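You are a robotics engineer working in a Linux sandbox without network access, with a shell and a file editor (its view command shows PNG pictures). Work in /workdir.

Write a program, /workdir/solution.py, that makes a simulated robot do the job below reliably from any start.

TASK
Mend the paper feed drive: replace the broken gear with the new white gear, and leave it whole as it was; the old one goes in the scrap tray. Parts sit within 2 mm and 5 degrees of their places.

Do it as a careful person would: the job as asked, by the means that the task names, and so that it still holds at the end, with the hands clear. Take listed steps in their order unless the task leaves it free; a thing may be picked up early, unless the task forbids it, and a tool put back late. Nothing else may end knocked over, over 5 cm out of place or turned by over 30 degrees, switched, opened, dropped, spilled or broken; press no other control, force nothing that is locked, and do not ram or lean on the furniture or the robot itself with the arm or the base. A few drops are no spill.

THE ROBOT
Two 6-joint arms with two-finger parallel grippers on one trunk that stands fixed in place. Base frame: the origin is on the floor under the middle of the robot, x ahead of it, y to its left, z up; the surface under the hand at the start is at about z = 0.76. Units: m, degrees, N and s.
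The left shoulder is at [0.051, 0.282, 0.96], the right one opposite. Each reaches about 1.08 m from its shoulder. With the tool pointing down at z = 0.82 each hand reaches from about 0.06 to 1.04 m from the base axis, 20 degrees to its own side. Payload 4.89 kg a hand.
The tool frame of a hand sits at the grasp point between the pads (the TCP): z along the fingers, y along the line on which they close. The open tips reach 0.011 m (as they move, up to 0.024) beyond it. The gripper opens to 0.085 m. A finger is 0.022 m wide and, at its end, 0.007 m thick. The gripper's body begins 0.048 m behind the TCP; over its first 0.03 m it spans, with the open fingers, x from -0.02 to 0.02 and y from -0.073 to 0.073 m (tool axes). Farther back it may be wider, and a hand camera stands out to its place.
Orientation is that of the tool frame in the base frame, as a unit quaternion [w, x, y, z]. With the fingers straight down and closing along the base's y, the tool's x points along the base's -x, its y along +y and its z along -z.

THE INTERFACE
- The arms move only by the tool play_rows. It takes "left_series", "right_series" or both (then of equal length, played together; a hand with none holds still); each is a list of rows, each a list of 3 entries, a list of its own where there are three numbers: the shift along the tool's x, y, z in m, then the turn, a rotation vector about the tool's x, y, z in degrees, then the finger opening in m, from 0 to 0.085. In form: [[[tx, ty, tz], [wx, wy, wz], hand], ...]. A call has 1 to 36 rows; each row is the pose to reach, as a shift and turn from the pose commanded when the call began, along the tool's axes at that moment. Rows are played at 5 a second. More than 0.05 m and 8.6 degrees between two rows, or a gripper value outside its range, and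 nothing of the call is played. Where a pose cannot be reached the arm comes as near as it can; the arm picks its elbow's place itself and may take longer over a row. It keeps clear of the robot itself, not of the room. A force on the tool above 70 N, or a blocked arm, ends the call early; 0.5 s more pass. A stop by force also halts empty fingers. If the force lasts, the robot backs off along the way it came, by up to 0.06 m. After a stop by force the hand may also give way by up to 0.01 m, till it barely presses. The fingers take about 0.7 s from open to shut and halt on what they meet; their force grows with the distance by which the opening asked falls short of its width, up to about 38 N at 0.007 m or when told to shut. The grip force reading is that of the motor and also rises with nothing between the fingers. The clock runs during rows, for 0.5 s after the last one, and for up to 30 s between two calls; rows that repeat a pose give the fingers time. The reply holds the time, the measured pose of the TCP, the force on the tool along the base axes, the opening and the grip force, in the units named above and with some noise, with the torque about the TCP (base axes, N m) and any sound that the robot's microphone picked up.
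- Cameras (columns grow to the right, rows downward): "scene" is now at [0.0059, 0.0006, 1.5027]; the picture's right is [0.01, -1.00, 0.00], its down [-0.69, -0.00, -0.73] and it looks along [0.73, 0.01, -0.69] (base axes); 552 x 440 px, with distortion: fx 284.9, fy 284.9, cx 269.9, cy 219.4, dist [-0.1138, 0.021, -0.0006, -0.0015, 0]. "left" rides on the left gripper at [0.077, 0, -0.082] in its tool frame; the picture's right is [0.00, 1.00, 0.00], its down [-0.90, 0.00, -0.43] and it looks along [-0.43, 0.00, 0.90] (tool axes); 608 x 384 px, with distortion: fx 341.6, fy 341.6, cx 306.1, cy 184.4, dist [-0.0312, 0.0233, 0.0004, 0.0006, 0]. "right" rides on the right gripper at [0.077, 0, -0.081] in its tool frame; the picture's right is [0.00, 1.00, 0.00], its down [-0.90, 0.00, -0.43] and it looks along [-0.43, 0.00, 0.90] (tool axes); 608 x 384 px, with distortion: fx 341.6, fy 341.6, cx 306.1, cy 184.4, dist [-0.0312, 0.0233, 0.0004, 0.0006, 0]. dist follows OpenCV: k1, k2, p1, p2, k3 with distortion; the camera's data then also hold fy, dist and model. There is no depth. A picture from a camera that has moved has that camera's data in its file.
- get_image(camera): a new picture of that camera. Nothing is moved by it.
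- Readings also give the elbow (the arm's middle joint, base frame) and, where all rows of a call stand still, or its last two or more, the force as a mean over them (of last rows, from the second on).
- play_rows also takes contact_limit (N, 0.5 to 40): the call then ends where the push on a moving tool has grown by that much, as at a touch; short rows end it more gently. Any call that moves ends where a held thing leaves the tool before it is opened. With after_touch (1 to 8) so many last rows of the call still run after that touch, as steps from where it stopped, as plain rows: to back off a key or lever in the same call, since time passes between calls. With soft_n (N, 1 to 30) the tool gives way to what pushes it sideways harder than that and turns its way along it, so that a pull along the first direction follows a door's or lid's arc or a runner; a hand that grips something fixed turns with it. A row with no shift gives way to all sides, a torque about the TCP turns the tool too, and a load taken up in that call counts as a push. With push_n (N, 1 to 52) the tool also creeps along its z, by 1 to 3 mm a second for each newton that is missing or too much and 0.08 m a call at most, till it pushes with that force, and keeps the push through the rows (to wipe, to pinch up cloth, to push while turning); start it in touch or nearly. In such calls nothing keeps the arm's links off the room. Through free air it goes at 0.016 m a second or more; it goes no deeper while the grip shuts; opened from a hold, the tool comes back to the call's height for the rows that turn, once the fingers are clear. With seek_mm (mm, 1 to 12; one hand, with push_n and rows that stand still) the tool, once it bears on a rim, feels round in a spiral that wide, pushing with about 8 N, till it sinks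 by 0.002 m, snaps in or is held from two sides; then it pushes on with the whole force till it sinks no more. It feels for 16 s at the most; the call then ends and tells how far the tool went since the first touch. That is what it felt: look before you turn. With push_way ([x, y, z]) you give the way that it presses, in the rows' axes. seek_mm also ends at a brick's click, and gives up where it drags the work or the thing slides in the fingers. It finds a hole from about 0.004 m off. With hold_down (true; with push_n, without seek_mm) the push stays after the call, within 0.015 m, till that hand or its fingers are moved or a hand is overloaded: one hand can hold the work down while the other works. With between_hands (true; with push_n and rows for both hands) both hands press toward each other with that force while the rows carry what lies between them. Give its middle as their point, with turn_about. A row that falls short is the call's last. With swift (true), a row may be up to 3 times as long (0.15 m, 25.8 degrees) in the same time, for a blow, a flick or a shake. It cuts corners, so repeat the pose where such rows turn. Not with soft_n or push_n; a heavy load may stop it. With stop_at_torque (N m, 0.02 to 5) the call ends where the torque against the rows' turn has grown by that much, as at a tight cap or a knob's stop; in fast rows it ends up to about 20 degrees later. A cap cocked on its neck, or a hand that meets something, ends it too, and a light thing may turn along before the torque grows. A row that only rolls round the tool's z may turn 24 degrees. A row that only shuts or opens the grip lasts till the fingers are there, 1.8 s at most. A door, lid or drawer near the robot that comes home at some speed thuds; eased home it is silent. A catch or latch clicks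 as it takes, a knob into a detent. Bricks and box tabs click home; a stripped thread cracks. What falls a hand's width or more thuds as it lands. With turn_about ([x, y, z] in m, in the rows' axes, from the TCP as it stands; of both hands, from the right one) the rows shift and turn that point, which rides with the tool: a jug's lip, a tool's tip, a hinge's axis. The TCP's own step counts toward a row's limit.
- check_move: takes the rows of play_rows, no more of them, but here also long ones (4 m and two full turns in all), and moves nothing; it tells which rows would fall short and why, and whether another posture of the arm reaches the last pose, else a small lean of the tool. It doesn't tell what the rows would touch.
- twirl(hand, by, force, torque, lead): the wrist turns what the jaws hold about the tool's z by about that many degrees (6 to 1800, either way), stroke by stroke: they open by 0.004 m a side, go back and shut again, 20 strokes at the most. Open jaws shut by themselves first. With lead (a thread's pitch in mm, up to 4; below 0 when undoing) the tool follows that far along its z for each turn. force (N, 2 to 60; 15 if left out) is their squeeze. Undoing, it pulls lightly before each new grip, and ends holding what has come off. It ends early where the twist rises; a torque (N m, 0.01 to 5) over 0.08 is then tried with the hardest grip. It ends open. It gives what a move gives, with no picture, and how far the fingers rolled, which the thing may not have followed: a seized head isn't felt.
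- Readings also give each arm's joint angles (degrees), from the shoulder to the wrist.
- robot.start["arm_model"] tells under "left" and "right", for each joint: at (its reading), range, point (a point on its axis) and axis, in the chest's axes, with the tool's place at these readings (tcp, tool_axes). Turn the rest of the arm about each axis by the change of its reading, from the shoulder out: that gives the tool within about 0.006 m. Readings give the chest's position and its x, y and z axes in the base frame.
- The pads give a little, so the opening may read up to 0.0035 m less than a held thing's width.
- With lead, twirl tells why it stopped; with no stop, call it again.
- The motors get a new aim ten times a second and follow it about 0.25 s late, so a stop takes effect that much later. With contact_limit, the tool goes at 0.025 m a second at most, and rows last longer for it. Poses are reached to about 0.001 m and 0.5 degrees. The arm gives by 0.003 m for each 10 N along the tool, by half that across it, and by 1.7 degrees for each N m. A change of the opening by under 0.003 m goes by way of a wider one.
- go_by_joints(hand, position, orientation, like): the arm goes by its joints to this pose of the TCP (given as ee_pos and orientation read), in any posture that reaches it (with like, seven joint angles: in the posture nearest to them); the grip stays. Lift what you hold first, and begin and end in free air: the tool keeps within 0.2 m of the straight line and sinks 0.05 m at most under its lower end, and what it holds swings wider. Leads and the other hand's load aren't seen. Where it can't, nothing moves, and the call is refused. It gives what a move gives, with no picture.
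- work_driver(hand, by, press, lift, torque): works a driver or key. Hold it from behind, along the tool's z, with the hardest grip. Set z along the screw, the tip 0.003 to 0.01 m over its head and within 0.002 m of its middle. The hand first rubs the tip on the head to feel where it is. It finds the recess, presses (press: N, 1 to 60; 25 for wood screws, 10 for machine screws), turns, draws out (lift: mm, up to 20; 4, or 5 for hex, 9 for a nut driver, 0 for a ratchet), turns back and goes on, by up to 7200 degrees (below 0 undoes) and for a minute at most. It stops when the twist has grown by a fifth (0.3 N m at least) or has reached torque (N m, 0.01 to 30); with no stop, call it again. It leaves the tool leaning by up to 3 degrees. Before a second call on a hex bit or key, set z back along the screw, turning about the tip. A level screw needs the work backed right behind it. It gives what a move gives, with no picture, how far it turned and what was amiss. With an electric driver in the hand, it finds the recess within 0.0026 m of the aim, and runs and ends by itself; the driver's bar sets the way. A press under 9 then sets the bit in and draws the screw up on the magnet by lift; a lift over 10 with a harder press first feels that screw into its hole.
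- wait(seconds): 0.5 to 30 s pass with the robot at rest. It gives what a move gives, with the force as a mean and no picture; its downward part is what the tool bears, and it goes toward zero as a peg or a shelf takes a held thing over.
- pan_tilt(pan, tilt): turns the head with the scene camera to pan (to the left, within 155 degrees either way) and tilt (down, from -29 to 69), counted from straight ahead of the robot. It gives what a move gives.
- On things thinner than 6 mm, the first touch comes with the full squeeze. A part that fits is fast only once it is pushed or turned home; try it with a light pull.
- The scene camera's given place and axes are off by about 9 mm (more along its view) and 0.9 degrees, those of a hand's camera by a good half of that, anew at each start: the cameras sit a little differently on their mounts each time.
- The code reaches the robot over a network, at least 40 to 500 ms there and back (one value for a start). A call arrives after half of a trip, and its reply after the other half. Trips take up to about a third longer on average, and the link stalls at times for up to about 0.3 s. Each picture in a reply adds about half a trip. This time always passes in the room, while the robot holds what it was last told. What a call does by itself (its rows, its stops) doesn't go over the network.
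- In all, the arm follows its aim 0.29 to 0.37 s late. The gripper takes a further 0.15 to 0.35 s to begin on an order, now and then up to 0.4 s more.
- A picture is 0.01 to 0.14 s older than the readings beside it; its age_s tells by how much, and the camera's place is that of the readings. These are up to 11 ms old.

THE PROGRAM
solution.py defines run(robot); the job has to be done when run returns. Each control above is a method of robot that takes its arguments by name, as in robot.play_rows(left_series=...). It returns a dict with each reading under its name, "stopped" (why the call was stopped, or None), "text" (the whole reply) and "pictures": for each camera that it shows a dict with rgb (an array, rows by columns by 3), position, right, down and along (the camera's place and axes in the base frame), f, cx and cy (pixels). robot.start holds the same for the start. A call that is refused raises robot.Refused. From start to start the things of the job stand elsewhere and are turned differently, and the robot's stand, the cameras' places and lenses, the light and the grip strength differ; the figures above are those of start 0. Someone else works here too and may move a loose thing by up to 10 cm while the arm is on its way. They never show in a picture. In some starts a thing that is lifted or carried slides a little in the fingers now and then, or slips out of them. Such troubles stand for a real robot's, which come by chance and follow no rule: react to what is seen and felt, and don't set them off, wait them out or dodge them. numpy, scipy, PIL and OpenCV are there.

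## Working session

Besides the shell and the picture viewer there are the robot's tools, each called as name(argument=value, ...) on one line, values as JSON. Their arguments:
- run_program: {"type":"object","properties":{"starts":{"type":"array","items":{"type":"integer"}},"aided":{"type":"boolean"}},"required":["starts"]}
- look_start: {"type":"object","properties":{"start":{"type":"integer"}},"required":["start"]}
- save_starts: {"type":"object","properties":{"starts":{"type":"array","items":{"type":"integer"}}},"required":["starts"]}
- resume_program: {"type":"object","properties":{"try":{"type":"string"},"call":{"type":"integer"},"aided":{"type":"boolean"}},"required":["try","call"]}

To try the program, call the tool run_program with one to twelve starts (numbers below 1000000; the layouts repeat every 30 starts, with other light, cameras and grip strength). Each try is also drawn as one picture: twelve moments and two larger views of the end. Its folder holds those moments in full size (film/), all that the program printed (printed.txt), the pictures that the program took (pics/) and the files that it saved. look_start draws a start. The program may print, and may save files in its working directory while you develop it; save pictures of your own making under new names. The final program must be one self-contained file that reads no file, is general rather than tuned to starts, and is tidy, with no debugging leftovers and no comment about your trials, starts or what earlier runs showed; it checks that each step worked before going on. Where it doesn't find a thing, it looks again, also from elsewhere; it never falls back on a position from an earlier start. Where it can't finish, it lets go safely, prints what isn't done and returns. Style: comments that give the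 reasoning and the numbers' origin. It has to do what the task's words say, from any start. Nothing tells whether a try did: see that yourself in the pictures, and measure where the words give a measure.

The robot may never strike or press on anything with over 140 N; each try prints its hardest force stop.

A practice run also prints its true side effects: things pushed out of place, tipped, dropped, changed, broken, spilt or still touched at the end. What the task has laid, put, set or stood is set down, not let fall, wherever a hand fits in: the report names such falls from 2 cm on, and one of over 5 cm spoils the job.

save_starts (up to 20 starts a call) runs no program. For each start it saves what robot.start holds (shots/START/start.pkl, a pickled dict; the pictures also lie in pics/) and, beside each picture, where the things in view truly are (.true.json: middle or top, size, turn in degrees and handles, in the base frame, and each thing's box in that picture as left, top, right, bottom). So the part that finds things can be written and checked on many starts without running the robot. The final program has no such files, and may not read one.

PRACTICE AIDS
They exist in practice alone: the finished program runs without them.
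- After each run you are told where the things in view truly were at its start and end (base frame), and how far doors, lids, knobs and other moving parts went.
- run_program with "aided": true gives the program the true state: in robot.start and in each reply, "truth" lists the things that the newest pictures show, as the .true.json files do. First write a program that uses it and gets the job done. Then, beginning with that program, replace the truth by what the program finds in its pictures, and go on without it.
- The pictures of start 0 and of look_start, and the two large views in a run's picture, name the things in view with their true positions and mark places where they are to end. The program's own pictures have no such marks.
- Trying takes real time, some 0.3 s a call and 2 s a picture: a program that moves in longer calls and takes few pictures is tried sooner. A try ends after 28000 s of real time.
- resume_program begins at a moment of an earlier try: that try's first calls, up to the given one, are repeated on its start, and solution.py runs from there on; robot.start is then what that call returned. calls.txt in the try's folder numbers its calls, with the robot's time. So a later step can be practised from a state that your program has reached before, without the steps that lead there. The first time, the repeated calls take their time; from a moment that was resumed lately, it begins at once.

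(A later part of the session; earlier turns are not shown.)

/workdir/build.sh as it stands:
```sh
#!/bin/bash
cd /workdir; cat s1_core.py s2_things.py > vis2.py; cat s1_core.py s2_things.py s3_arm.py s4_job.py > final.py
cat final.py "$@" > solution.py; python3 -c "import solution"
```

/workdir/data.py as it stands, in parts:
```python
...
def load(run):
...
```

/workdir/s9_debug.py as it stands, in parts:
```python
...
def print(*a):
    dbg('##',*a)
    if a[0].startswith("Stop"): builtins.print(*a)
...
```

```bash
cd /workdir && grep -E "pic|##|PLAN" runs/046_start205/debug.txt | cut -c1-200 | sed -n 1,80p
```

```text
## Done: find the things.
PLAN cover right h89 Stand lean10 roll-0 rho10 [-0.0 -0.6 25.5] w54/67 0.1s
  pic 11 held cover [ 823.7 -124.5  804.3] yaw -0.6 tilt 0.4 share 0.80 step [ 0.4 -0.2  0.2 -0.2 -0.0 -0.0] err [0.8 0.6 0.3] true tilt 0 yaw 0.0 0.3s
  pic 12 placed cover [ 823.3 -125.8  759.8] yaw -0.5 tilt 0.2 share 0.85 step [ 0.3 -0.3  0.1 -0.0 -0.1  0.0] err [ 0.3  0.2 -0.2] true tilt 0 yaw 0.0 0.3s
## Done: take the cover off.
PLAN blue gear left h-91 Goal lean0 roll0 rho0 [-0.0  0.0 23.2] w44/57 1.2s
  pic 13 standing blue gear [839.3  37.3 803.0] yaw -0.6 tilt 0.0 share 0.71 step [-0.9 -0.7  0.0  0.0 -0.0  0.0] err [-0.7 -0.7  0.5] true tilt 0 yaw 0.0 0.2s
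## DROP blue gear [811.7 206.4 760.0] yaw 4.6 tilt 0.3 {'centre': [0.811, 0.209, 0.773], 'yaw': -84.0, 'tilt': 0}
## Going on from a fresh look: dropped.
  pic 15 glimpses blue gear [[807.0, 206.0, 795.0], [1019.0, 238.0, 795.0], [1003.0, 66.0, 795.0]] [0.811, 0.209, 0.773] 0.1s
  pic 20 identify blue gear [810.0 208.2 760.0] yaw -0.0 tilt 0.4 share 0.79 step [-1.6  1.9  0.0  0.1  0.5 -4.6] err [-1.0 -0.9  0.5] true tilt 0 yaw 6.0 4.5s
PLAN blue gear left h-90 Goal lean-0 roll-0 rho0 [-0.0  0.0 23.2] w44/57 0.2s
  pic 21 standing blue gear [810.8 208.5 760.7] yaw -0.0 tilt 0.2 share 0.96 step [ 0.8  0.4  0.7 -0.2 -0.2  0.0] err [-0.2 -0.5  1.2] true tilt 0 yaw 6.0 0.2s
  pic 22 held blue gear [794.4 273.7 811.5] yaw 6.6 tilt 1.8 share 0.84 step [-1.2  0.1  1.5  0.0  2.1 -0.0] err [-0.2 -0.3  2.0] true tilt 2 yaw 13.0 0.5s
  pic 22 refine peg board [774.8 323.4 766.0] yaw 156.9 tilt 0.0 [-0.1  0.8  0.0  0.0  0.0  0.1] err [-0.2  0.4] true tilt 0 yaw -23.0
  pic 23 placed blue gear [795.3 272.6 766.5] yaw 6.6 tilt 0.2 share 0.90 step [-0.3 -0.2 -0.3 -0.1  0.4 -0.0] err [-0.7 -0.4  1.0] true tilt 0 yaw 13.0 0.2s
## Done: take the blue gear off.
PLAN broken gear left h-91 Goal lean0 roll0 rho0 [-0.0  0.0 23.9] w39/52 0.1s
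  pic 24 standing broken gear [839.4  65.6 803.0] yaw -0.6 tilt 0.0 share 0.73 step [-1.2 -1.2 -0.0 -0.0  0.0  0.0] err [-0.6 -0.4 -0.0] true tilt 0 yaw 0.0 0.2s
## DROP broken gear [732.9  66.6 760.0] yaw -7.3 tilt 0.0 {'centre': [0.733, 0.066, 0.778], 'yaw': -97.0, 'tilt': 3}
## Going on from a fresh look: dropped.
  pic 26 glimpses broken gear [[726.0, 65.0, 795.0]] [0.733, 0.066, 0.778] 0.1s
  pic 31 identify broken gear [733.1  64.8 768.0] yaw -0.0 tilt 3.0 share 0.90 step [-0.7 -3.6  8.0 -0.6 -3.0  6.9] err [-0.5 -1.1  1.0] true tilt 3 yaw -7.0 4.0s
PLAN broken gear left h-90 Goal lean1 roll3 rho0 [-0.0  0.0 23.9] w39/52 0.2s
  pic 32 standing broken gear [733.6  66.8 769.1] yaw -0.1 tilt 1.4 share 0.43 step [ 0.5  2.0  1.1 -0.6  3.2 -0.0] err [0.6 1.0 2.1] true tilt 3 yaw -7.0 0.2s
## Going on from a fresh look: the broken gear has moved.
  pic 33 glimpses broken gear [[724.0, 64.0, 795.0]] [0.733, 0.066, 0.778] 0.1s
  pic 38 identify broken gear [732.4  65.5 767.6] yaw -0.1 tilt 2.0 share 0.87 step [-0.3  1.0 -0.4  0.7  0.9 -0.3] err [-0.9 -0.5  0.6] true tilt 3 yaw -7.0 4.3s
PLAN broken gear left h-75 Goal lean1 roll2 rho0 [-0.0  0.0 23.9] w39/52 0.2s
  pic 39 standing broken gear [732.8  66.0 768.0] yaw -0.3 tilt 4.3 share 0.48 step [ 0.4  0.4  0.4 -3.2  4.8 -0.1] err [0.3 0.6 1.0] true tilt 3 yaw -7.0 0.2s
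## Going on from a fresh look: the broken gear has moved.
  pic 40 glimpses broken gear [[724.0, 64.0, 795.0]] [0.733, 0.066, 0.778] 0.0s
  pic 45 identify broken gear [733.0  65.3 767.3] yaw -0.0 tilt 2.9 share 0.85 step [ 0.4 -0.2 -0.3 -0.5 -0.8  0.3] err [-0.5 -0.6  0.2] true tilt 3 yaw -7.0 4.3s
PLAN broken gear left h-90 Goal lean1 roll3 rho0 [-0.0  0.0 23.9] w39/52 0.2s
  pic 46 standing broken gear [733.8  66.5 768.9] yaw -0.1 tilt 1.2 share 0.46 step [ 0.8  1.2  1.6 -0.6  2.6 -0.0] err [0.8 0.7 1.9] true tilt 3 yaw -7.0 0.2s
## Going on from a fresh look: the broken gear has moved.
  pic 47 glimpses broken gear [[725.0, 64.0, 795.0]] [0.733, 0.066, 0.778] 0.0s
  pic 52 identify broken gear [733.2  65.1 767.9] yaw -0.0 tilt 2.5 share 0.87 step [-0.3 -0.1  0.6  0.2  0.3 -0.2] err [-0.3 -0.8  0.9] true tilt 3 yaw -7.0 4.6s
PLAN broken gear left h-75 Goal lean1 roll2 rho0 [-0.0  0.0 23.9] w39/52 0.1s
  pic 53 standing broken gear [732.9  67.0 769.1] yaw -0.1 tilt 2.0 share 0.50 step [-0.2  1.9  1.2 -0.4  4.3 -0.0] err [0.3 1.1 2.1] true tilt 3 yaw -7.0 0.2s
## Going on from a fresh look: the broken gear has moved.
  pic 54 glimpses broken gear [[722.0, 63.0, 795.0]] [0.733, 0.066, 0.778] 0.1s
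  pic 59 identify broken gear [733.0  65.0 767.7] yaw -0.1 tilt 2.9 share 0.89 step [ 0.1 -0.0 -0.2 -0.4 -0.4 -0.1] err [-0.5 -0.9  0.7] true tilt 3 yaw -7.0 4.6s
PLAN broken gear left h-90 Goal lean1 roll3 rho0 [-0.0  0.0 23.9] w39/52 0.1s
  pic 60 standing broken gear [733.4  66.1 767.5] yaw -0.2 tilt 1.8 share 0.46 step [ 0.4  1.1 -0.2 -0.4  4.2 -0.0] err [0.7 0.3 0.5] true tilt 3 yaw -7.0 0.2s
## Going on from a fresh look: the broken gear has moved.
  pic 61 glimpses broken gear [[724.0, 64.0, 795.0]] [0.733, 0.066, 0.778] 0.1s
  pic 66 identify broken gear [732.4  65.1 767.9] yaw -0.1 tilt 2.1 share 0.83 step [-0.5  0.0  0.2  0.3  0.8  0.1] err [-1.0 -0.8  0.9] true tilt 3 yaw -7.0 4.4s
PLAN broken gear left h-105 Goal lean-0 roll2 rho0 [ 0.0  0.0 23.9] w39/52 0.2s
  pic 67 standing broken gear [732.7  65.5 767.6] yaw -0.1 tilt 1.7 share 0.77 step [ 0.3  0.3 -0.4  0.4  0.4  0.0] err [-0.6 -0.5  0.5] true tilt 3 yaw -7.0 0.2s
  pic 68 held broken gear [733.8  67.5 809.8] yaw 7.9 tilt 0.4 share 0.85 step [-0.4  1.1  1.3  0.6 -0.4  0.0] err [-0.2  0.4  1.8] true tilt 0 yaw 1.0 0.4s
  pic 68 refine scrap tray [734.5  65.9 764.0] yaw -112.1 tilt 0.0 [0.0 0.0 0.0 0.0 0.0 0.0] err [-1.5 -0.1] true tilt 3 yaw 68.0
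  pic 69 placed broken gear [734.1  67.0 768.6] yaw 7.8 tilt 2.6 share 0.77 step [-0.0  1.0  0.2  0.3 -2.7 -0.0] err [-0.3  0.8  1.6] true tilt 3 yaw 2.0 0.2s
## Done: scrap the broken gear.
PLAN white gear left h-97 Goal lean0 roll0 rho0 [ 0.0 -0.0 23.9] w39/52 0.2s
  pic 70 standing white gear [725.1 302.9 766.0] yaw 157.6 tilt 0.0 share 0.96 step [ 2.5  3.4  0.0  0.0  0.0 -0.0] err [-0.9  0.9  0.0] true tilt 0 yaw -23.0 0.1s
  pic 71 held white gear [839.2  67.0 847.7] yaw 164.6 tilt 0.6 share 0.76 step [ 0.5  0.4  1.0 -0.3 -0.4 -0.0] err [-0.7 -0.1  0.7] true tilt 0 yaw -16.0 0.4s
  pic 72 placed white gear [839.6  66.0 803.0] yaw 164.5 tilt 0.2 share 0.89 step [ 0.4  0.4 -0.4 -0.2 -0.2  0.0] err [-0.4 -0.0 -0.0] true tilt 0 yaw -16.0 0.2s
## Done: fit the white gear.
PLAN blue gear left h-83 Goal lean0 roll0 rho0 [-0.0  0.0 23.2] w44/57 0.3s
  pic 73 standing blue gear [794.7 272.7 766.0] yaw 7.3 tilt 0.0 share 0.92 step [-5.0 -1.8  0.0  0.0  0.0  0.0] err [-0.3 -0.3  0.5] true tilt 0 yaw 13.0 0.2s
## Going on from a fresh look: the blue gear has moved.
PLAN blue gear left h-83 Goal lean0 roll0 rho0 [-0.0  0.0 23.2] w44/57 0.3s
  pic 74 standing blue gear [794.7 272.7 766.0] yaw 7.3 tilt 0.0 share 0.92 step [-0.1 -0.1  0.0  0.0  0.0  0.0] err [-0.3 -0.3  0.5] true tilt 0 yaw 13.0 0.2s
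  pic 75 held blue gear [839.1  38.0 848.6] yaw -0.2 tilt 0.2 share 0.86 step [-0.6  0.2  1.4 -0.1  0.1  0.0] err [-0.9  0.1  1.1] true tilt 0 yaw 6.0 0.5s
  pic 76 placed blue gear [839.7  37.1 802.9] yaw -0.2 tilt 0.4 share 0.70 step [-0.3 -0.4 -0.5 -0.2 -0.3  0.0] err [-0.3  0.2  0.4] true tilt 0 yaw 6.0 0.2s
## Done: refit the blue gear.
PLAN cover left h-91 Goal lean15 roll0 rho15 [-0.0  0.9 25.4] w54/67 0.1s
  pic 77 standing cover [ 822.4 -125.7  760.0] yaw -0.4 tilt 0.0 share 0.74 step [-0.9  0.2  0.0  0.0  0.0  0.2] err [-0.6  0.3  0.0] true tilt 0 yaw 0.0 0.3s
  pic 78 held cover [839.1  69.7 843.9] yaw -0.1 tilt 0.9 share 0.54 step [-1.5 -1.1 -2.1 -0.5 -0.6  0.2] err [-2.1 -1.1 -2.1] true tilt 0 yaw 0.0 0.3s
## Done: refit the cover.
## Done: check the scrap tray.
```

```bash
cd /workdir && grep -E "pic|##|PLAN" runs/046_start201/debug.txt | cut -c1-200 | sed -n 1,60p; python3 - <<'F'
import pickle
L=pickle.load(open('runs/046_start201/log.pkl','rb'))
for e in L:
    for t in e['truth'] or []:
        if t['name']=='blue gear': print(e['n'],t['centre'],t['tilt'])
F
```

```text
## Done: find the things.
PLAN cover right h90 Stand lean0 roll-0 rho0 [-0.0 -0.0 25.5] w54/67 0.1s
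  pic 12 held cover [620.2 -29.3 805.6] yaw -0.1 tilt 0.3 share 0.85 step [-0.6 -0.3  0.3 -0.3 -0.2  0.0] err [-0.9  0.8  0.6] true tilt 0 yaw 0.0 0.3s
  pic 13 placed cover [619.1 -29.1 759.9] yaw -0.2 tilt 0.3 share 0.86 step [-1.2 -0.1 -0.3 -0.1 -0.1 -0.1] err [-1.0  0.9 -0.1] true tilt 0 yaw 0.0 0.4s
## Done: take the cover off.
PLAN blue gear right h90 Goal lean0 roll-0 rho0 [-0.0 -0.0 23.2] w44/57 0.3s
  pic 14 standing blue gear [739.4 -61.4 803.0] yaw -0.2 tilt 0.0 share 0.89 step [-0.3  0.4 -0.0 -0.0  0.0 -0.0] err [-0.6  0.6  0.5] true tilt 0 yaw 0.0 0.2s
## DROP blue gear [636.6 270.5 760.0] yaw -4.3 tilt 0.3 {'centre': [0.619, 0.335, 0.773], 'yaw': 112.0, 'tilt': 180}
## Going on from a fresh look: dropped.
  pic 16 glimpses blue gear [[611.0, 329.0, 795.0], [639.0, 265.0, 795.0]] [0.619, 0.335, 0.773] 0.1s
  pic 21 identify blue gear [619.0 335.3 786.8] yaw -0.0 tilt 179.7 share 0.98 step [-26.2  67.1  26.4 179.9   5.3   0.1] err [-0.0  0.3  0.3] true tilt 180 yaw 202.0 4.9s
## Done: take the blue gear off.
PLAN broken gear left h-90 Goal lean-0 roll0 rho0 [-0.0  0.0 23.9] w39/52 0.2s
  pic 22 standing broken gear [739.6 -34.6 803.0] yaw -0.2 tilt 0.0 share 0.84 step [-0.3 -1.6  0.0  0.0  0.0  0.0] err [-0.4 -0.6  0.0] true tilt 0 yaw 0.0 0.2s
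## DROP broken gear [ 670.7 -213.6  760.0] yaw -0.9 tilt 0.1 {'centre': [0.671, -0.214, 0.775], 'yaw': -90.0, 'tilt': 0}
## Going on from a fresh look: dropped.
  pic 24 glimpses broken gear [[660.0, -211.0, 795.0]] [0.671, -0.214, 0.775] 0.1s
  pic 29 identify broken gear [ 670.4 -213.7  763.1] yaw -0.1 tilt 0.3 share 0.92 step [-0.2  0.5  3.1  0.2  0.0  0.5] err [-0.6  0.2 -0.9] true tilt 0 yaw 0.0 4.6s
PLAN broken gear right h30 Goal lean0 roll0 rho0 [-0.0 -0.0 37.7] w12/25 4.4s
  pic 30 standing broken gear [ 670.5 -212.8  764.2] yaw -0.1 tilt 0.4 share 0.90 step [ 0.0  1.0  1.0 -0.5  0.2 -0.0] err [-0.5  1.3  0.2] true tilt 0 yaw 0.0 0.2s
  pic 31 held broken gear [ 669.4 -252.0  803.1] yaw -0.1 tilt 7.7 share 0.54 step [ 5.4  1.2 -4.7 -1.8 -7.3  0.2] err [ 3.9  1.4 -5.0] true tilt 1 yaw 0.0 0.4s
  pic 31 refine scrap tray [ 664.0 -252.5  764.0] yaw 29.4 tilt 0.0 [0.0 0.0 0.0 0.0 0.0 0.0] err [-1.0 -0.5] true tilt 0 yaw 29.0
  pic 32 placed broken gear [ 659.2 -252.8  763.8] yaw -0.6 tilt 0.5 share 0.93 step [-4.6 -0.3  4.3 -0.2 -0.5  0.0] err [-0.8  1.2 -0.2] true tilt 0 yaw 0.0 0.2s
## Done: scrap the broken gear.
PLAN white gear right h87 Goal lean0 roll0 rho0 [ 0.0 -0.0 23.9] w39/52 0.1s
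  pic 33 standing white gear [648.4 192.3 766.0] yaw -78.3 tilt 0.0 share 0.99 step [-2.4 -2.4  0.0  0.0  0.0  0.0] err [-0.6  0.3  0.0] true tilt 0 yaw 11.0 0.1s
  pic 34 held white gear [738.7 -34.1 851.7] yaw -75.3 tilt 0.7 share 0.84 step [-0.1 -0.7  3.2 -0.3 -0.7  0.0] err [-0.3  0.1  1.7] true tilt 0 yaw 12.0 0.3s
  pic 35 placed white gear [739.2 -32.8 803.1] yaw -75.2 tilt 0.2 share 0.90 step [-0.6 -0.1 -1.3 -0.2  0.6 -0.0] err [-0.8  0.2  0.1] true tilt 0 yaw 12.0 0.2s
## Done: fit the white gear.
PLAN blue gear none 0.2s
PLAN blue gear right h75 Stand lean40 roll0 rho-140 [-3.0 11.1  1.9] w44/57 1.7s
  pic 36 standing blue gear [619.0 335.3 786.8] yaw -0.0 tilt 179.7 share 1.00 step [0.0 0.0 0.0 0.0 0.0 0.0] err [-39.0 -29.7   0.3] true tilt 180 yaw 201.0 0.0s
## Going on from a fresh look: the fingers did not get round the blue gear.
  pic 37 glimpses blue gear [[634.0, 360.0, 795.0]] [0.658, 0.365, 0.773] 0.1s
  pic 42 identify blue gear [658.4 364.7 786.6] yaw -0.0 tilt 179.8 share 0.97 step [ 39.4 -29.4   0.1  -0.2   0.4   0.0] err [ 0.4 -0.3  0.1] true tilt 180 yaw 201.0 5.1s
PLAN blue gear none 0.2s
PLAN blue gear left h45 Stand lean40 roll-0 rho-140 [-8.1  8.1  1.9] w44/57 1.5s
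  pic 43 standing blue gear [658.4 364.7 786.6] yaw -0.0 tilt 179.8 share 1.00 step [0.0 0.0 0.0 0.0 0.0 0.0] err [ 0.4 -0.3  0.1] true tilt 180 yaw 201.0 0.0s
## DROP blue gear [620.8 153.9 760.0] yaw -7.4 tilt 91.3 {'centre': [0.607, 0.112, 0.773], 'yaw': 109.0, 'tilt': 180}
## Going on from a fresh look: dropped.
  pic 45 glimpses blue gear [[602.0, 117.0, 795.0], [618.0, 153.0, 795.0]] [0.607, 0.112, 0.773] 0.1s
  pic 50 identify blue gear [606.6 111.6 786.6] yaw -0.0 tilt 179.9 share 0.99 step [-24.8  14.3  43.3  80.3  40.5  28.4] err [-0.4 -0.4  0.1] true tilt 180 yaw 199.0 5.1s
PLAN blue gear none 0.2s
PLAN blue gear left h60 Stand lean40 roll-0 rho-140 [-5.7  9.9  1.9] w44/57 1.6s
  pic 51 standing blue gear [606.6 111.6 786.6] yaw -0.0 tilt 179.9 share 1.00 step [0.0 0.0 0.0 0.0 0.0 0.0] err [-0.4 -0.4  0.1] true tilt 180 yaw 199.0 0.0s
  pic 52 held blue gear [619.6 106.1 821.7] yaw -9.1 tilt 70.0 share 0.74 step [-1.6  1.1 -1.9 -1.2  2.5 -0.0] err [0.1 1.5 2.4] true tilt 70 yaw -71.0 0.5s
  pic 53 placed blue gear [625.8 107.2 779.1] yaw -6.2 tilt 72.4 share 0.00 step [ 3.8  3.9 -3.1  0.1  4.7  0.0] err [  8.7 -23.6   9.1] true tilt 38 yaw -61.0 0.2s
  pic 54 glimpses blue gear [[609.0, 115.0, 795.0], [881.0, -21.0, 795.0]] [0.618, 0.118, 0.774] 0.1s
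  pic 59 identify blue gear [621.3 109.4 760.0] yaw 3.9 tilt 36.3 share 0.88 step [  8.4 -13.2 -11.8 -98.3 -38.8  29.6] err [ 0.4 -1.1 -3.1] true tilt 38 yaw -61.0 5.0s
PLAN blue gear left h-74 Goal lean26 roll4 rho-10 [ 0.8 -3.0 33.2] w44/57 1.0s
  pic 60 standing blue gear [621.0 108.9 762.9] yaw 3.9 tilt 38.0 share 0.89 step [ 0.3 -2.0  2.1 -1.8 -0.1  0.0] err [ 0.2 -1.3 -0.5] true tilt 38 yaw -61.0 0.2s
  pic 61 held blue gear [738.0 -62.4 846.8] yaw -0.3 tilt 2.1 share 0.83 step [-1.0 -1.2  0.9 -0.8  2.1  0.0] err [-0.6 -1.2  0.2] true tilt 2 yaw -58.0 0.4s
  pic 62 placed blue gear [739.4 -63.1 802.1] yaw -0.2 tilt 0.3 share 0.82 step [-0.3 -0.0 -0.1  0.1 -0.2 -0.0] err [-0.7 -1.1 -0.4] true tilt 0 yaw -58.0 0.2s
## Done: refit the blue gear.
PLAN cover left h-90 Goal lean0 roll0 rho0 [-0.0  0.0 25.5] w54/67 0.1s
  pic 63 standing cover [619.1 -29.9 760.0] yaw 0.2 tilt 0.0 share 0.82 step [ 0.0 -0.8  0.0  0.0  0.0  0.5] err [-0.9  0.1 -0.0] true tilt 0 yaw 0.0 0.3s
## DROP cover [739.3 -28.0 760.0] yaw -0.2 tilt 0.3 {'centre': [0.738, -0.036, 0.823], 'yaw': -88.0, 'tilt': 3}
## Going on from a fresh look: dropped.
  pic 65 glimpses cover [[766.0, -26.0, 760.0], [739.0, -28.0, 760.0]] [0.738, -0.036, 0.823] 1.0s
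  pic 70 identify cover [738.0 -35.8 805.1] yaw 2.4 tilt 4.4 share 0.48 step [-1.3 -7.6 45.1  4.1 -1.0  2.7] err [-0.2 -1.2  0.0] true tilt 3 yaw 2.0 27.1s
1 [0.74, -0.062, 0.816] 0
2 [0.74, -0.062, 0.816] 0
3 [0.74, -0.062, 0.816] 0
4 [0.74, -0.062, 0.816] 0
5 [0.74, -0.062, 0.816] 0
6 [0.74, -0.062, 0.816] 0
7 [0.74, -0.062, 0.816] 0
8 [0.74, -0.062, 0.816] 0
9 [0.74, -0.062, 0.816] 0
10 [0.74, -0.062, 0.816] 0
11 [0.74, -0.062, 0.816] 0
12 [0.74, -0.062, 0.816] 0
13 [0.74, -0.062, 0.816] 0
14 [0.74, -0.062, 0.816] 0
15 [0.619, 0.335, 0.773] 180
16 [0.619, 0.335, 0.773] 180
17 [0.619, 0.335, 0.773] 180
18 [0.619, 0.335, 0.773] 180
19 [0.619, 0.335, 0.773] 180
20 [0.619, 0.335, 0.773] 180
21 [0.619, 0.335, 0.773] 180
22 [0.619, 0.335, 0.773] 180
23 [0.619, 0.335, 0.773] 180
24 [0.619, 0.335, 0.773] 180
25 [0.619, 0.335, 0.773] 180
26 [0.619, 0.335, 0.773] 180
27 [0.619, 0.335, 0.773] 180
28 [0.619, 0.335, 0.773] 180
29 [0.619, 0.335, 0.773] 180
30 [0.619, 0.335, 0.773] 180
31 [0.619, 0.335, 0.773] 180
32 [0.619, 0.335, 0.773] 180
33 [0.619, 0.335, 0.773] 180
34 [0.619, 0.335, 0.773] 180
35 [0.619, 0.335, 0.773] 180
36 [0.658, 0.365, 0.773] 180
37 [0.658, 0.365, 0.773] 180
38 [0.658, 0.365, 0.773] 180
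39 [0.658, 0.365, 0.773] 180
40 [0.658, 0.365, 0.773] 180
41 [0.658, 0.365, 0.773] 180
42 [0.658, 0.365, 0.773] 180
43 [0.658, 0.365, 0.773] 180
44 [0.607, 0.112, 0.773] 180
45 [0.607, 0.112, 0.773] 180
46 [0.607, 0.112, 0.773] 180
47 [0.607, 0.112, 0.773] 180
48 [0.607, 0.112, 0.773] 180
49 [0.607, 0.112, 0.773] 180
50 [0.607, 0.112, 0.773] 180
51 [0.607, 0.112, 0.773] 180
52 [0.62, 0.092, 0.824] 70
53 [0.618, 0.118, 0.774] 38
54 [0.618, 0.118, 0.774] 38
55 [0.618, 0.118, 0.774] 38
56 [0.618, 0.118, 0.774] 38
57 [0.618, 0.118, 0.774] 38
58 [0.618, 0.118, 0.774] 38
59 [0.618, 0.118, 0.774] 38
60 [0.618, 0.118, 0.774] 38
61 [0.739, -0.061, 0.86] 2
62 [0.74, -0.062, 0.816] 0
63 [0.74, -0.062, 0.816] 0
64 [0.74, -0.062, 0.816] 0
65 [0.74, -0.062, 0.816] 0
66 [0.74, -0.062, 0.816] 0
67 [0.74, -0.062, 0.816] 0
68 [0.74, -0.062, 0.816] 0
69 [0.74, -0.062, 0.816] 0
70 [0.74, -0.062, 0.816] 0
71 [0.74, -0.062, 0.816] 0
72 [0.74, -0.062, 0.816] 0
73 [0.74, -0.062, 0.816] 0
74 [0.74, -0.062, 0.816] 0
75 [0.74, -0.062, 0.816] 0
76 [0.74, -0.062, 0.816] 0
77 [0.74, -0.062, 0.816] 0
78 [0.74, -0.062, 0.816] 0
79 [0.74, -0.062, 0.816] 0
80 [0.74, -0.062, 0.816] 0
81 [0.74, -0.062, 0.816] 0
82 [0.74, -0.062, 0.816] 0
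83 [0.74, -0.062, 0.816] 0
84 [0.74, -0.062, 0.816] 0
85 [0.74, -0.062, 0.816] 0
86 [0.74, -0.062, 0.816] 0
87 [0.74, -0.062, 0.816] 0
88 [0.74, -0.062, 0.816] 0
89 [0.74, -0.062, 0.816] 0
90 [0.74, -0.062, 0.816] 0
91 [0.74, -0.062, 0.816] 0
92 [0.74, -0.062, 0.816] 0
93 [0.74, -0.062, 0.816] 0
94 [0.74, -0.062, 0.816] 0
95 [0.74, -0.062, 0.816] 0
96 [0.74, -0.062, 0.816] 0
97 [0.74, -0.062, 0.816] 0
98 [0.74, -0.062, 0.816] 0
99 [0.74, -0.062, 0.816] 0
100 [0.74, -0.062, 0.816] 0
101 [0.74, -0.062, 0.816] 0
102 [0.74, -0.062, 0.816] 0
103 [0.74, -0.062, 0.816] 0
104 [0.74, -0.062, 0.816] 0
105 [0.74, -0.062, 0.816] 0
106 [0.74, -0.062, 0.816] 0
107 [0.74, -0.062, 0.816] 0
108 [0.74, -0.062, 0.816] 0
109 [0.74, -0.062, 0.816] 0
```

```bash
cd /workdir && ./build.sh && cmp final.py solution.py && cp solution.py old/clean_047.py && awk 'length>120' solution.py | wc -l && wc -l solution.py && grep -nE "open\(|pickle|truth|debug" solution.py; python3 -m pyflakes solution.py 2>&1 | head
```

```text
0
1492 solution.py
python3.13: No module named pyflakes
```

run_program(starts=[1000,1001,1002,1003,1004,1005,1006,1007,1008,1009,1010,1011])

```text
start 1000: the program ran to its end; ended at 235 s after 109 calls; force stops 0; side effects: none; picture: runs/047_start1000/film.png
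truly, at the start (base frame, m): black gear middle [0.74, 0.043, 0.81], turned -90.0 degrees; white gear middle [0.656, 0.214, 0.777], turned -98.0 degrees; blue gear middle [0.74, -0.012, 0.816], turned -90.0 degrees; clear gear cover middle [0.74, 0.02, 0.82], turned -90.0 degrees; broken gear middle [0.74, 0.016, 0.814], turned -90.0 degrees; scrap tray top [0.643, -0.192, 0.764], turned -61.0 degrees; scrap tray middle [0.643, -0.192, 0.772], turned -61.0 degrees; gear peg board middle [0.699, 0.246, 0.768], turned -98.0 degrees
truly, at the end (base frame, m): black gear middle [0.74, 0.043, 0.81], turned -90.0 degrees; white gear middle [0.74, 0.017, 0.814], turned -105.0 degrees; blue gear middle [0.74, -0.013, 0.816], turned -91.0 degrees; clear gear cover middle [0.74, 0.02, 0.82], turned -90.0 degrees; broken gear middle [0.643, -0.192, 0.775], turned -91.0 degrees; scrap tray top [0.643, -0.192, 0.764], turned -61.0 degrees
Done: find the things.
Done: take the cover off.
Done: take the blue gear off.
Done: scrap the broken gear.
Done: fit the white gear.
Done: refit the blue gear.
Done: refit the cover.
Done: check the scrap tray.

start 1001: the program ran to its end; ended at 250 s after 116 calls; force stops 0; side effects: none; picture: runs/047_start1001/film.png
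truly, at the start (base frame, m): black gear middle [0.79, 0.093, 0.81], turned -90.0 degrees; white gear middle [0.708, 0.236, 0.777], turned -79.0 degrees; blue gear middle [0.79, 0.038, 0.816], turned -90.0 degrees; clear gear cover middle [0.79, 0.07, 0.82], turned -90.0 degrees; broken gear middle [0.79, 0.066, 0.814], turned -90.0 degrees; scrap tray top [0.759, -0.228, 0.764], turned -107.0 degrees; scrap tray middle [0.759, -0.228, 0.772], turned -107.0 degrees; gear peg board middle [0.737, 0.281, 0.768], turned -79.0 degrees; printer module middle [0.908, -0.269, 0.779], turned 88.0 degrees; small module board middle [0.927, -0.269, 0.786], turned 88.0 degrees; printer module middle [0.909, -0.349, 0.779], turned 88.0 degrees; small module board middle [0.928, -0.35, 0.786], turned 88.0 degrees; printer module middle [0.976, -0.27, 0.779], turned 89.0 degrees; small module board middle [0.995, -0.271, 0.786], turned 89.0 degrees; printer module middle [0.975, -0.35, 0.779], turned 90.0 degrees
truly, at the end (base frame, m): black gear middle [0.79, 0.093, 0.81], turned -90.0 degrees; white gear middle [0.79, 0.066, 0.814], turned -75.0 degrees; blue gear middle [0.79, 0.038, 0.816], turned -90.0 degrees; clear gear cover middle [0.79, 0.07, 0.82], turned -90.0 degrees; broken gear middle [0.758, -0.228, 0.775], turned -91.0 degrees; scrap tray top [0.759, -0.228, 0.764], turned -107.0 degrees
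Done: find the things.
Done: take the cover off.
Done: take the blue gear off.
Done: scrap the broken gear.
Done: fit the white gear.
Done: refit the blue gear.
Done: refit the cover.
Done: check the scrap tray.

start 1002: the program ran to its end; ended at 222 s after 115 calls; force stops 0; side effects: none; picture: runs/047_start1002/film.png
truly, at the start (base frame, m): black gear middle [0.84, -0.057, 0.81], turned -90.0 degrees; white gear middle [0.748, 0.127, 0.777], turned -103.0 degrees; blue gear middle [0.84, -0.112, 0.816], turned -90.0 degrees; clear gear cover middle [0.84, -0.08, 0.82], turned -90.0 degrees; broken gear middle [0.84, -0.084, 0.814], turned -90.0 degrees; scrap tray top [0.746, -0.056, 0.767], turned -50.0 degrees; gear peg board middle [0.794, 0.156, 0.768], turned -103.0 degrees; scrap tray middle [0.746, -0.056, 0.776], turned -50.0 degrees; printer module middle [0.958, -0.419, 0.779], turned 88.0 degrees
truly, at the end (base frame, m): black gear middle [0.84, -0.057, 0.81], turned -90.0 degrees; white gear middle [0.84, -0.084, 0.814], turned -101.0 degrees; blue gear middle [0.84, -0.113, 0.816], turned -97.0 degrees; clear gear cover middle [0.84, -0.08, 0.82], turned -90.0 degrees; broken gear middle [0.745, -0.055, 0.779], turned -96.0 degrees; scrap tray top [0.746, -0.056, 0.767], turned -50.0 degrees
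Done: find the things.
Done: take the cover off.
Done: take the blue gear off.
Done: scrap the broken gear.
Done: fit the white gear.
Done: refit the blue gear.
Done: refit the cover.
Done: check the scrap tray.

start 1003: the program ran to its end; ended at 242 s after 106 calls; force stops 0; side effects: none; picture: runs/047_start1003/film.png
truly, at the start (base frame, m): black gear middle [0.84, 0.143, 0.81], turned -90.0 degrees; white gear middle [0.714, 0.325, 0.777], turned -115.0 degrees; blue gear middle [0.84, 0.088, 0.816], turned -90.0 degrees; clear gear cover middle [0.84, 0.12, 0.82], turned -90.0 degrees; broken gear middle [0.84, 0.116, 0.814], turned -90.0 degrees; scrap tray top [0.736, -0.062, 0.764], turned -68.0 degrees; gear peg board middle [0.765, 0.343, 0.768], turned -115.0 degrees; scrap tray middle [0.736, -0.062, 0.772], turned -68.0 degrees
truly, at the end (base frame, m): black gear middle [0.84, 0.143, 0.81], turned -90.0 degrees; white gear middle [0.84, 0.116, 0.814], turned -120.0 degrees; blue gear middle [0.84, 0.088, 0.816], turned -91.0 degrees; clear gear cover middle [0.84, 0.12, 0.82], turned -90.0 degrees; broken gear middle [0.739, -0.061, 0.775], turned -82.0 degrees; scrap tray top [0.736, -0.062, 0.764], turned -68.0 degrees; gear peg board middle [0.765, 0.343, 0.768], turned -115.0 degrees
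Done: find the things.
Done: take the cover off.
Done: take the blue gear off.
Done: scrap the broken gear.
Done: fit the white gear.
Done: refit the blue gear.
Done: refit the cover.
Done: check the scrap tray.

start 1004: the program ran to its end; ended at 228 s after 104 calls; force stops 0; side effects: none; picture: runs/047_start1004/film.png
truly, at the start (base frame, m): black gear middle [0.89, -0.057, 0.81], turned -90.0 degrees; white gear middle [0.749, 0.11, 0.777], turned -117.0 degrees; blue gear middle [0.89, -0.112, 0.816], turned -90.0 degrees; clear gear cover middle [0.89, -0.08, 0.82], turned -90.0 degrees; broken gear middle [0.89, -0.084, 0.814], turned -90.0 degrees; scrap tray top [0.814, -0.284, 0.764], turned -59.0 degrees; gear peg board middle [0.8, 0.127, 0.768], turned -117.0 degrees; scrap tray middle [0.814, -0.284, 0.772], turned -59.0 degrees
truly, at the end (base frame, m): black gear middle [0.89, -0.057, 0.81], turned -90.0 degrees; white gear middle [0.89, -0.083, 0.814], turned -121.0 degrees; blue gear middle [0.89, -0.113, 0.816], turned -90.0 degrees; clear gear cover middle [0.89, -0.08, 0.82], turned -90.0 degrees; broken gear middle [0.813, -0.284, 0.775], turned -89.0 degrees; scrap tray top [0.814, -0.284, 0.764], turned -59.0 degrees
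Done: find the things.
Done: take the cover off.
Done: take the blue gear off.
Done: scrap the broken gear.
Done: fit the white gear.
Done: refit the blue gear.
Done: refit the cover.
Done: check the scrap tray.

start 1005: the program ran to its end; ended at 238 s after 108 calls; force stops 0; side effects: none; picture: runs/047_start1005/film.png
truly, at the start (base frame, m): black gear middle [0.74, -0.007, 0.81], turned -90.0 degrees; white gear middle [0.624, 0.2, 0.777], turned -107.0 degrees; blue gear middle [0.74, -0.062, 0.816], turned -90.0 degrees; clear gear cover middle [0.74, -0.03, 0.82], turned -90.0 degrees; broken gear middle [0.74, -0.034, 0.814], turned -90.0 degrees; scrap tray top [0.648, -0.181, 0.764], turned -65.0 degrees; scrap tray middle [0.648, -0.181, 0.772], turned -65.0 degrees; gear peg board middle [0.672, 0.225, 0.768], turned -107.0 degrees
truly, at the end (base frame, m): black gear middle [0.74, -0.007, 0.81], turned -90.0 degrees; white gear middle [0.74, -0.034, 0.814], turned -105.0 degrees; blue gear middle [0.74, -0.063, 0.816], turned -90.0 degrees; clear gear cover middle [0.74, -0.03, 0.82], turned -90.0 degrees; broken gear middle [0.65, -0.179, 0.775], turned -95.0 degrees; scrap tray top [0.648, -0.181, 0.764], turned -65.0 degrees
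Done: find the things.
Done: take the cover off.
Done: take the blue gear off.
Done: scrap the broken gear.
Done: fit the white gear.
Done: refit the blue gear.
Done: refit the cover.
Done: check the scrap tray.

start 1006: the program ran to its end; ended at 221 s after 104 calls; force stops 0; side effects: none; picture: runs/047_start1006/film.png
truly, at the start (base frame, m): black gear middle [0.79, 0.043, 0.81], turned -90.0 degrees; white gear middle [0.738, 0.181, 0.777], turned -69.0 degrees; blue gear middle [0.79, -0.012, 0.816], turned -90.0 degrees; clear gear cover middle [0.79, 0.02, 0.82], turned -90.0 degrees; broken gear middle [0.79, 0.016, 0.814], turned -90.0 degrees; scrap tray top [0.699, -0.235, 0.764], turned -90.0 degrees; scrap tray middle [0.699, -0.235, 0.772], turned -90.0 degrees; gear peg board middle [0.76, 0.23, 0.768], turned -69.0 degrees
truly, at the end (base frame, m): black gear middle [0.79, 0.043, 0.81], turned -90.0 degrees; white gear middle [0.79, 0.017, 0.814], turned -78.0 degrees; blue gear middle [0.79, -0.012, 0.816], turned -90.0 degrees; clear gear cover middle [0.79, 0.02, 0.82], turned -90.0 degrees; broken gear middle [0.697, -0.23, 0.775], turned -79.0 degrees; scrap tray top [0.699, -0.235, 0.764], turned -90.0 degrees
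Done: find the things.
Done: take the cover off.
Done: take the blue gear off.
Done: scrap the broken gear.
Done: fit the white gear.
Done: refit the blue gear.
Done: refit the cover.
Done: check the scrap tray.

start 1007: the program ran to its end; ended at 244 s after 116 calls; force stops 0; side effects: none; picture: runs/047_start1007/film.png
truly, at the start (base frame, m): black gear middle [0.84, -0.007, 0.81], turned -90.0 degrees; white gear middle [0.759, 0.108, 0.777], turned -83.0 degrees; blue gear middle [0.84, -0.062, 0.816], turned -90.0 degrees; clear gear cover middle [0.84, -0.03, 0.82], turned -90.0 degrees; broken gear middle [0.84, -0.034, 0.814], turned -90.0 degrees; scrap tray top [0.785, -0.301, 0.764], turned -119.0 degrees; scrap tray middle [0.785, -0.301, 0.772], turned -119.0 degrees; gear peg board middle [0.792, 0.151, 0.768], turned -83.0 degrees; printer module middle [0.958, -0.369, 0.779], turned 88.0 degrees; small module board middle [0.977, -0.369, 0.786], turned 88.0 degrees
truly, at the end (base frame, m): black gear middle [0.84, -0.007, 0.81], turned -90.0 degrees; white gear middle [0.84, -0.034, 0.814], turned -90.0 degrees; blue gear middle [0.84, -0.062, 0.816], turned -90.0 degrees; clear gear cover middle [0.84, -0.03, 0.82], turned -90.0 degrees; broken gear middle [0.784, -0.3, 0.775], turned -89.0 degrees; scrap tray top [0.785, -0.301, 0.764], turned -119.0 degrees
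Done: find the things.
Done: take the cover off.
Done: take the blue gear off.
Done: scrap the broken gear.
Done: fit the white gear.
Done: refit the blue gear.
Done: refit the cover.
Done: check the scrap tray.

start 1008: the program ran to its end; ended at 222 s after 107 calls; force stops 0; side effects: none; picture: runs/047_start1008/film.png
truly, at the start (base frame, m): black gear middle [0.84, -0.007, 0.81], turned -90.0 degrees; white gear middle [0.685, 0.148, 0.777], turned -104.0 degrees; blue gear middle [0.84, -0.062, 0.816], turned -90.0 degrees; clear gear cover middle [0.84, -0.03, 0.82], turned -90.0 degrees; broken gear middle [0.84, -0.034, 0.814], turned -90.0 degrees; scrap tray top [0.794, -0.296, 0.764], turned -121.0 degrees; gear peg board middle [0.731, 0.176, 0.768], turned -104.0 degrees; scrap tray middle [0.794, -0.296, 0.772], turned -121.0 degrees
truly, at the end (base frame, m): black gear middle [0.84, -0.007, 0.81], turned -90.0 degrees; white gear middle [0.84, -0.034, 0.814], turned -105.0 degrees; blue gear middle [0.84, -0.062, 0.816], turned -91.0 degrees; clear gear cover middle [0.84, -0.03, 0.82], turned -90.0 degrees; broken gear middle [0.795, -0.295, 0.775], turned -91.0 degrees; scrap tray top [0.794, -0.296, 0.764], turned -121.0 degrees
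Done: find the things.
Done: take the cover off.
Done: take the blue gear off.
Done: scrap the broken gear.
Done: fit the white gear.
Done: refit the blue gear.
Done: refit the cover.
Done: check the scrap tray.

start 1009: the program ran to its end; ended at 244 s after 116 calls; force stops 0; side effects: none; picture: runs/047_start1009/film.png
truly, at the start (base frame, m): black gear middle [0.79, 0.043, 0.81], turned -90.0 degrees; white gear middle [0.651, 0.242, 0.777], turned -107.0 degrees; blue gear middle [0.79, -0.012, 0.816], turned -90.0 degrees; clear gear cover middle [0.79, 0.02, 0.82], turned -90.0 degrees; broken gear middle [0.79, 0.016, 0.814], turned -90.0 degrees; scrap tray top [0.685, -0.056, 0.764], turned 103.0 degrees; scrap tray middle [0.685, -0.056, 0.772], turned 103.0 degrees; gear peg board middle [0.698, 0.267, 0.768], turned -107.0 degrees
truly, at the end (base frame, m): black gear middle [0.79, 0.043, 0.81], turned -90.0 degrees; white gear middle [0.79, 0.017, 0.814], turned -105.0 degrees; blue gear middle [0.79, -0.012, 0.816], turned -89.0 degrees; clear gear cover middle [0.79, 0.02, 0.82], turned -90.0 degrees; broken gear middle [0.685, -0.055, 0.775], turned -92.0 degrees; scrap tray top [0.685, -0.056, 0.764], turned 103.0 degrees; gear peg board middle [0.698, 0.266, 0.768], turned -107.0 degrees
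Done: find the things.
Done: take the cover off.
Done: take the blue gear off.
Done: scrap the broken gear.
Done: fit the white gear.
Done: refit the blue gear.
Done: refit the cover.
Done: check the scrap tray.

start 1010: the program ran to its end; ended at 226 s after 112 calls; force stops 0; side effects: none; picture: runs/047_start1010/film.png
truly, at the start (base frame, m): black gear middle [0.74, 0.093, 0.81], turned -90.0 degrees; white gear middle [0.636, 0.294, 0.777], turned -73.0 degrees; blue gear middle [0.74, 0.038, 0.816], turned -90.0 degrees; clear gear cover middle [0.74, 0.07, 0.82], turned -90.0 degrees; broken gear middle [0.74, 0.066, 0.814], turned -90.0 degrees; scrap tray top [0.725, -0.165, 0.764], turned -86.0 degrees; gear peg board middle [0.661, 0.341, 0.768], turned -73.0 degrees; scrap tray middle [0.725, -0.165, 0.772], turned -86.0 degrees; printer module middle [0.858, -0.269, 0.779], turned 88.0 degrees; small module board middle [0.877, -0.269, 0.786], turned 88.0 degrees
truly, at the end (base frame, m): black gear middle [0.74, 0.093, 0.81], turned -90.0 degrees; white gear middle [0.74, 0.066, 0.814], turned -76.0 degrees; blue gear middle [0.74, 0.037, 0.817], turned -83.0 degrees; clear gear cover middle [0.74, 0.07, 0.82], turned -90.0 degrees; broken gear middle [0.723, -0.164, 0.775], turned -86.0 degrees; scrap tray top [0.725, -0.165, 0.764], turned -86.0 degrees; gear peg board middle [0.66, 0.341, 0.768], turned -73.0 degrees
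Done: find the things.
Done: take the cover off.
Done: take the blue gear off.
Done: scrap the broken gear.
Done: fit the white gear.
Done: refit the blue gear.
Done: refit the cover.
Done: check the scrap tray.

start 1011: the program ran to its end; ended at 296 s after 129 calls; force stops 0; side effects: none; picture: runs/047_start1011/film.png
truly, at the start (base frame, m): black gear middle [0.74, -0.007, 0.81], turned -90.0 degrees; white gear middle [0.649, 0.192, 0.777], turned -79.0 degrees; blue gear middle [0.74, -0.062, 0.816], turned -90.0 degrees; clear gear cover middle [0.74, -0.03, 0.82], turned -90.0 degrees; broken gear middle [0.74, -0.034, 0.814], turned -90.0 degrees; scrap tray top [0.665, -0.252, 0.764], turned -61.0 degrees; gear peg board middle [0.679, 0.236, 0.768], turned -79.0 degrees; scrap tray middle [0.665, -0.252, 0.772], turned -61.0 degrees; printer module middle [0.858, -0.369, 0.779], turned 88.0 degrees; small module board middle [0.877, -0.369, 0.786], turned 88.0 degrees; printer module middle [0.859, -0.449, 0.779], turned 88.0 degrees; small module board middle [0.878, -0.45, 0.786], turned 88.0 degrees; leaflet middle [0.925, 0.133, 0.893], turned -93.0 degrees; printer module middle [0.926, -0.37, 0.779], turned 89.0 degrees; printer module middle [0.925, -0.45, 0.779], turned 90.0 degrees; small module board middle [0.945, -0.371, 0.786], turned 89.0 degrees
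truly, at the end (base frame, m): black gear middle [0.74, -0.007, 0.81], turned -90.0 degrees; white gear middle [0.74, -0.034, 0.814], turned -78.0 degrees; blue gear middle [0.74, -0.062, 0.816], turned -90.0 degrees; clear gear cover middle [0.74, -0.03, 0.82], turned -90.0 degrees; broken gear middle [0.664, -0.251, 0.775], turned -91.0 degrees; scrap tray top [0.665, -0.252, 0.764], turned -61.0 degrees; scrap tray middle [0.665, -0.252, 0.772], turned -61.0 degrees
Done: find the things.
Done: take the cover off.
Done: take the blue gear off.
Done: scrap the broken gear.
Done: fit the white gear.
Done: refit the blue gear.
Going on from a fresh look: the cover has moved.
Done: refit the cover.
Done: check the scrap tray.
```

View /workdir/runs/047_start1011/film.png

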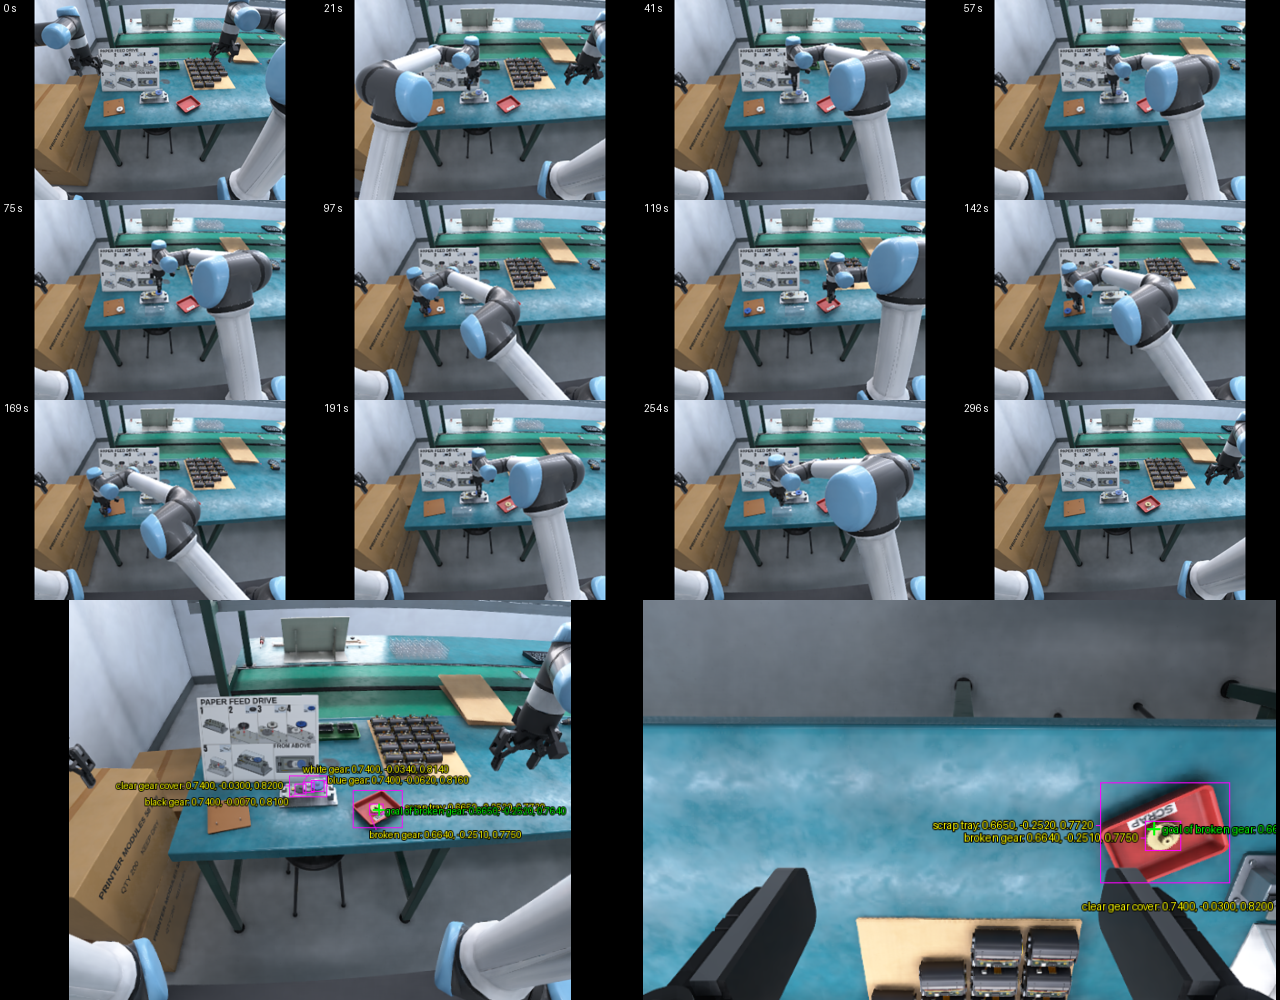

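```bash
cd /workdir; ls runs/047_start1011 runs/047_start1011/film; cat runs/047_start1011/calls.txt | tail -45 | cut -c1-160
```

```text
runs/047_start1011:
calls.txt
film
film.png
pics
printed.txt
solution.py

runs/047_start1011/film:
00_0s.png
01_21s.png
02_41s.png
03_57s.png
04_75s.png
05_97s.png
06_119s.png
07_142s.png
08_169s.png
09_191s.png
10_254s.png
11_296s.png
85 174.2 s play_rows
86 176.1 s play_rows
87 181.3 s play_rows
88 181.4 s get_image
89 183.8 s play_rows
90 185.0 s play_rows
91 188.6 s play_rows
92 190.9 s play_rows
93 193.3 s play_rows
94 195.7 s play_rows
95 195.7 s get_image
96 198.8 s play_rows
97 200.2 s play_rows
98 200.2 s get_image
99 204.7 s play_rows
100 204.8 s get_image
101 211.3 s play_rows
102 211.4 s get_image
103 215.2 s play_rows
104 215.3 s get_image
105 218.5 s play_rows
106 218.6 s get_image
107 222.4 s play_rows
108 222.5 s get_image
109 225.7 s play_rows
110 225.7 s get_image
111 253.7 s play_rows
112 258.5 s play_rows
113 260.5 s play_rows
114 263.1 s play_rows
115 263.2 s get_image
116 266.5 s play_rows
117 269.0 s play_rows
118 270.7 s play_rows
119 272.7 s play_rows
120 275.9 s play_rows
121 275.9 s get_image
122 279.3 s play_rows
123 280.5 s play_rows
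124 284.0 s play_rows
125 285.8 s play_rows
126 288.2 s play_rows
127 292.8 s play_rows
128 292.8 s get_image
129 296.0 s play_rows
```

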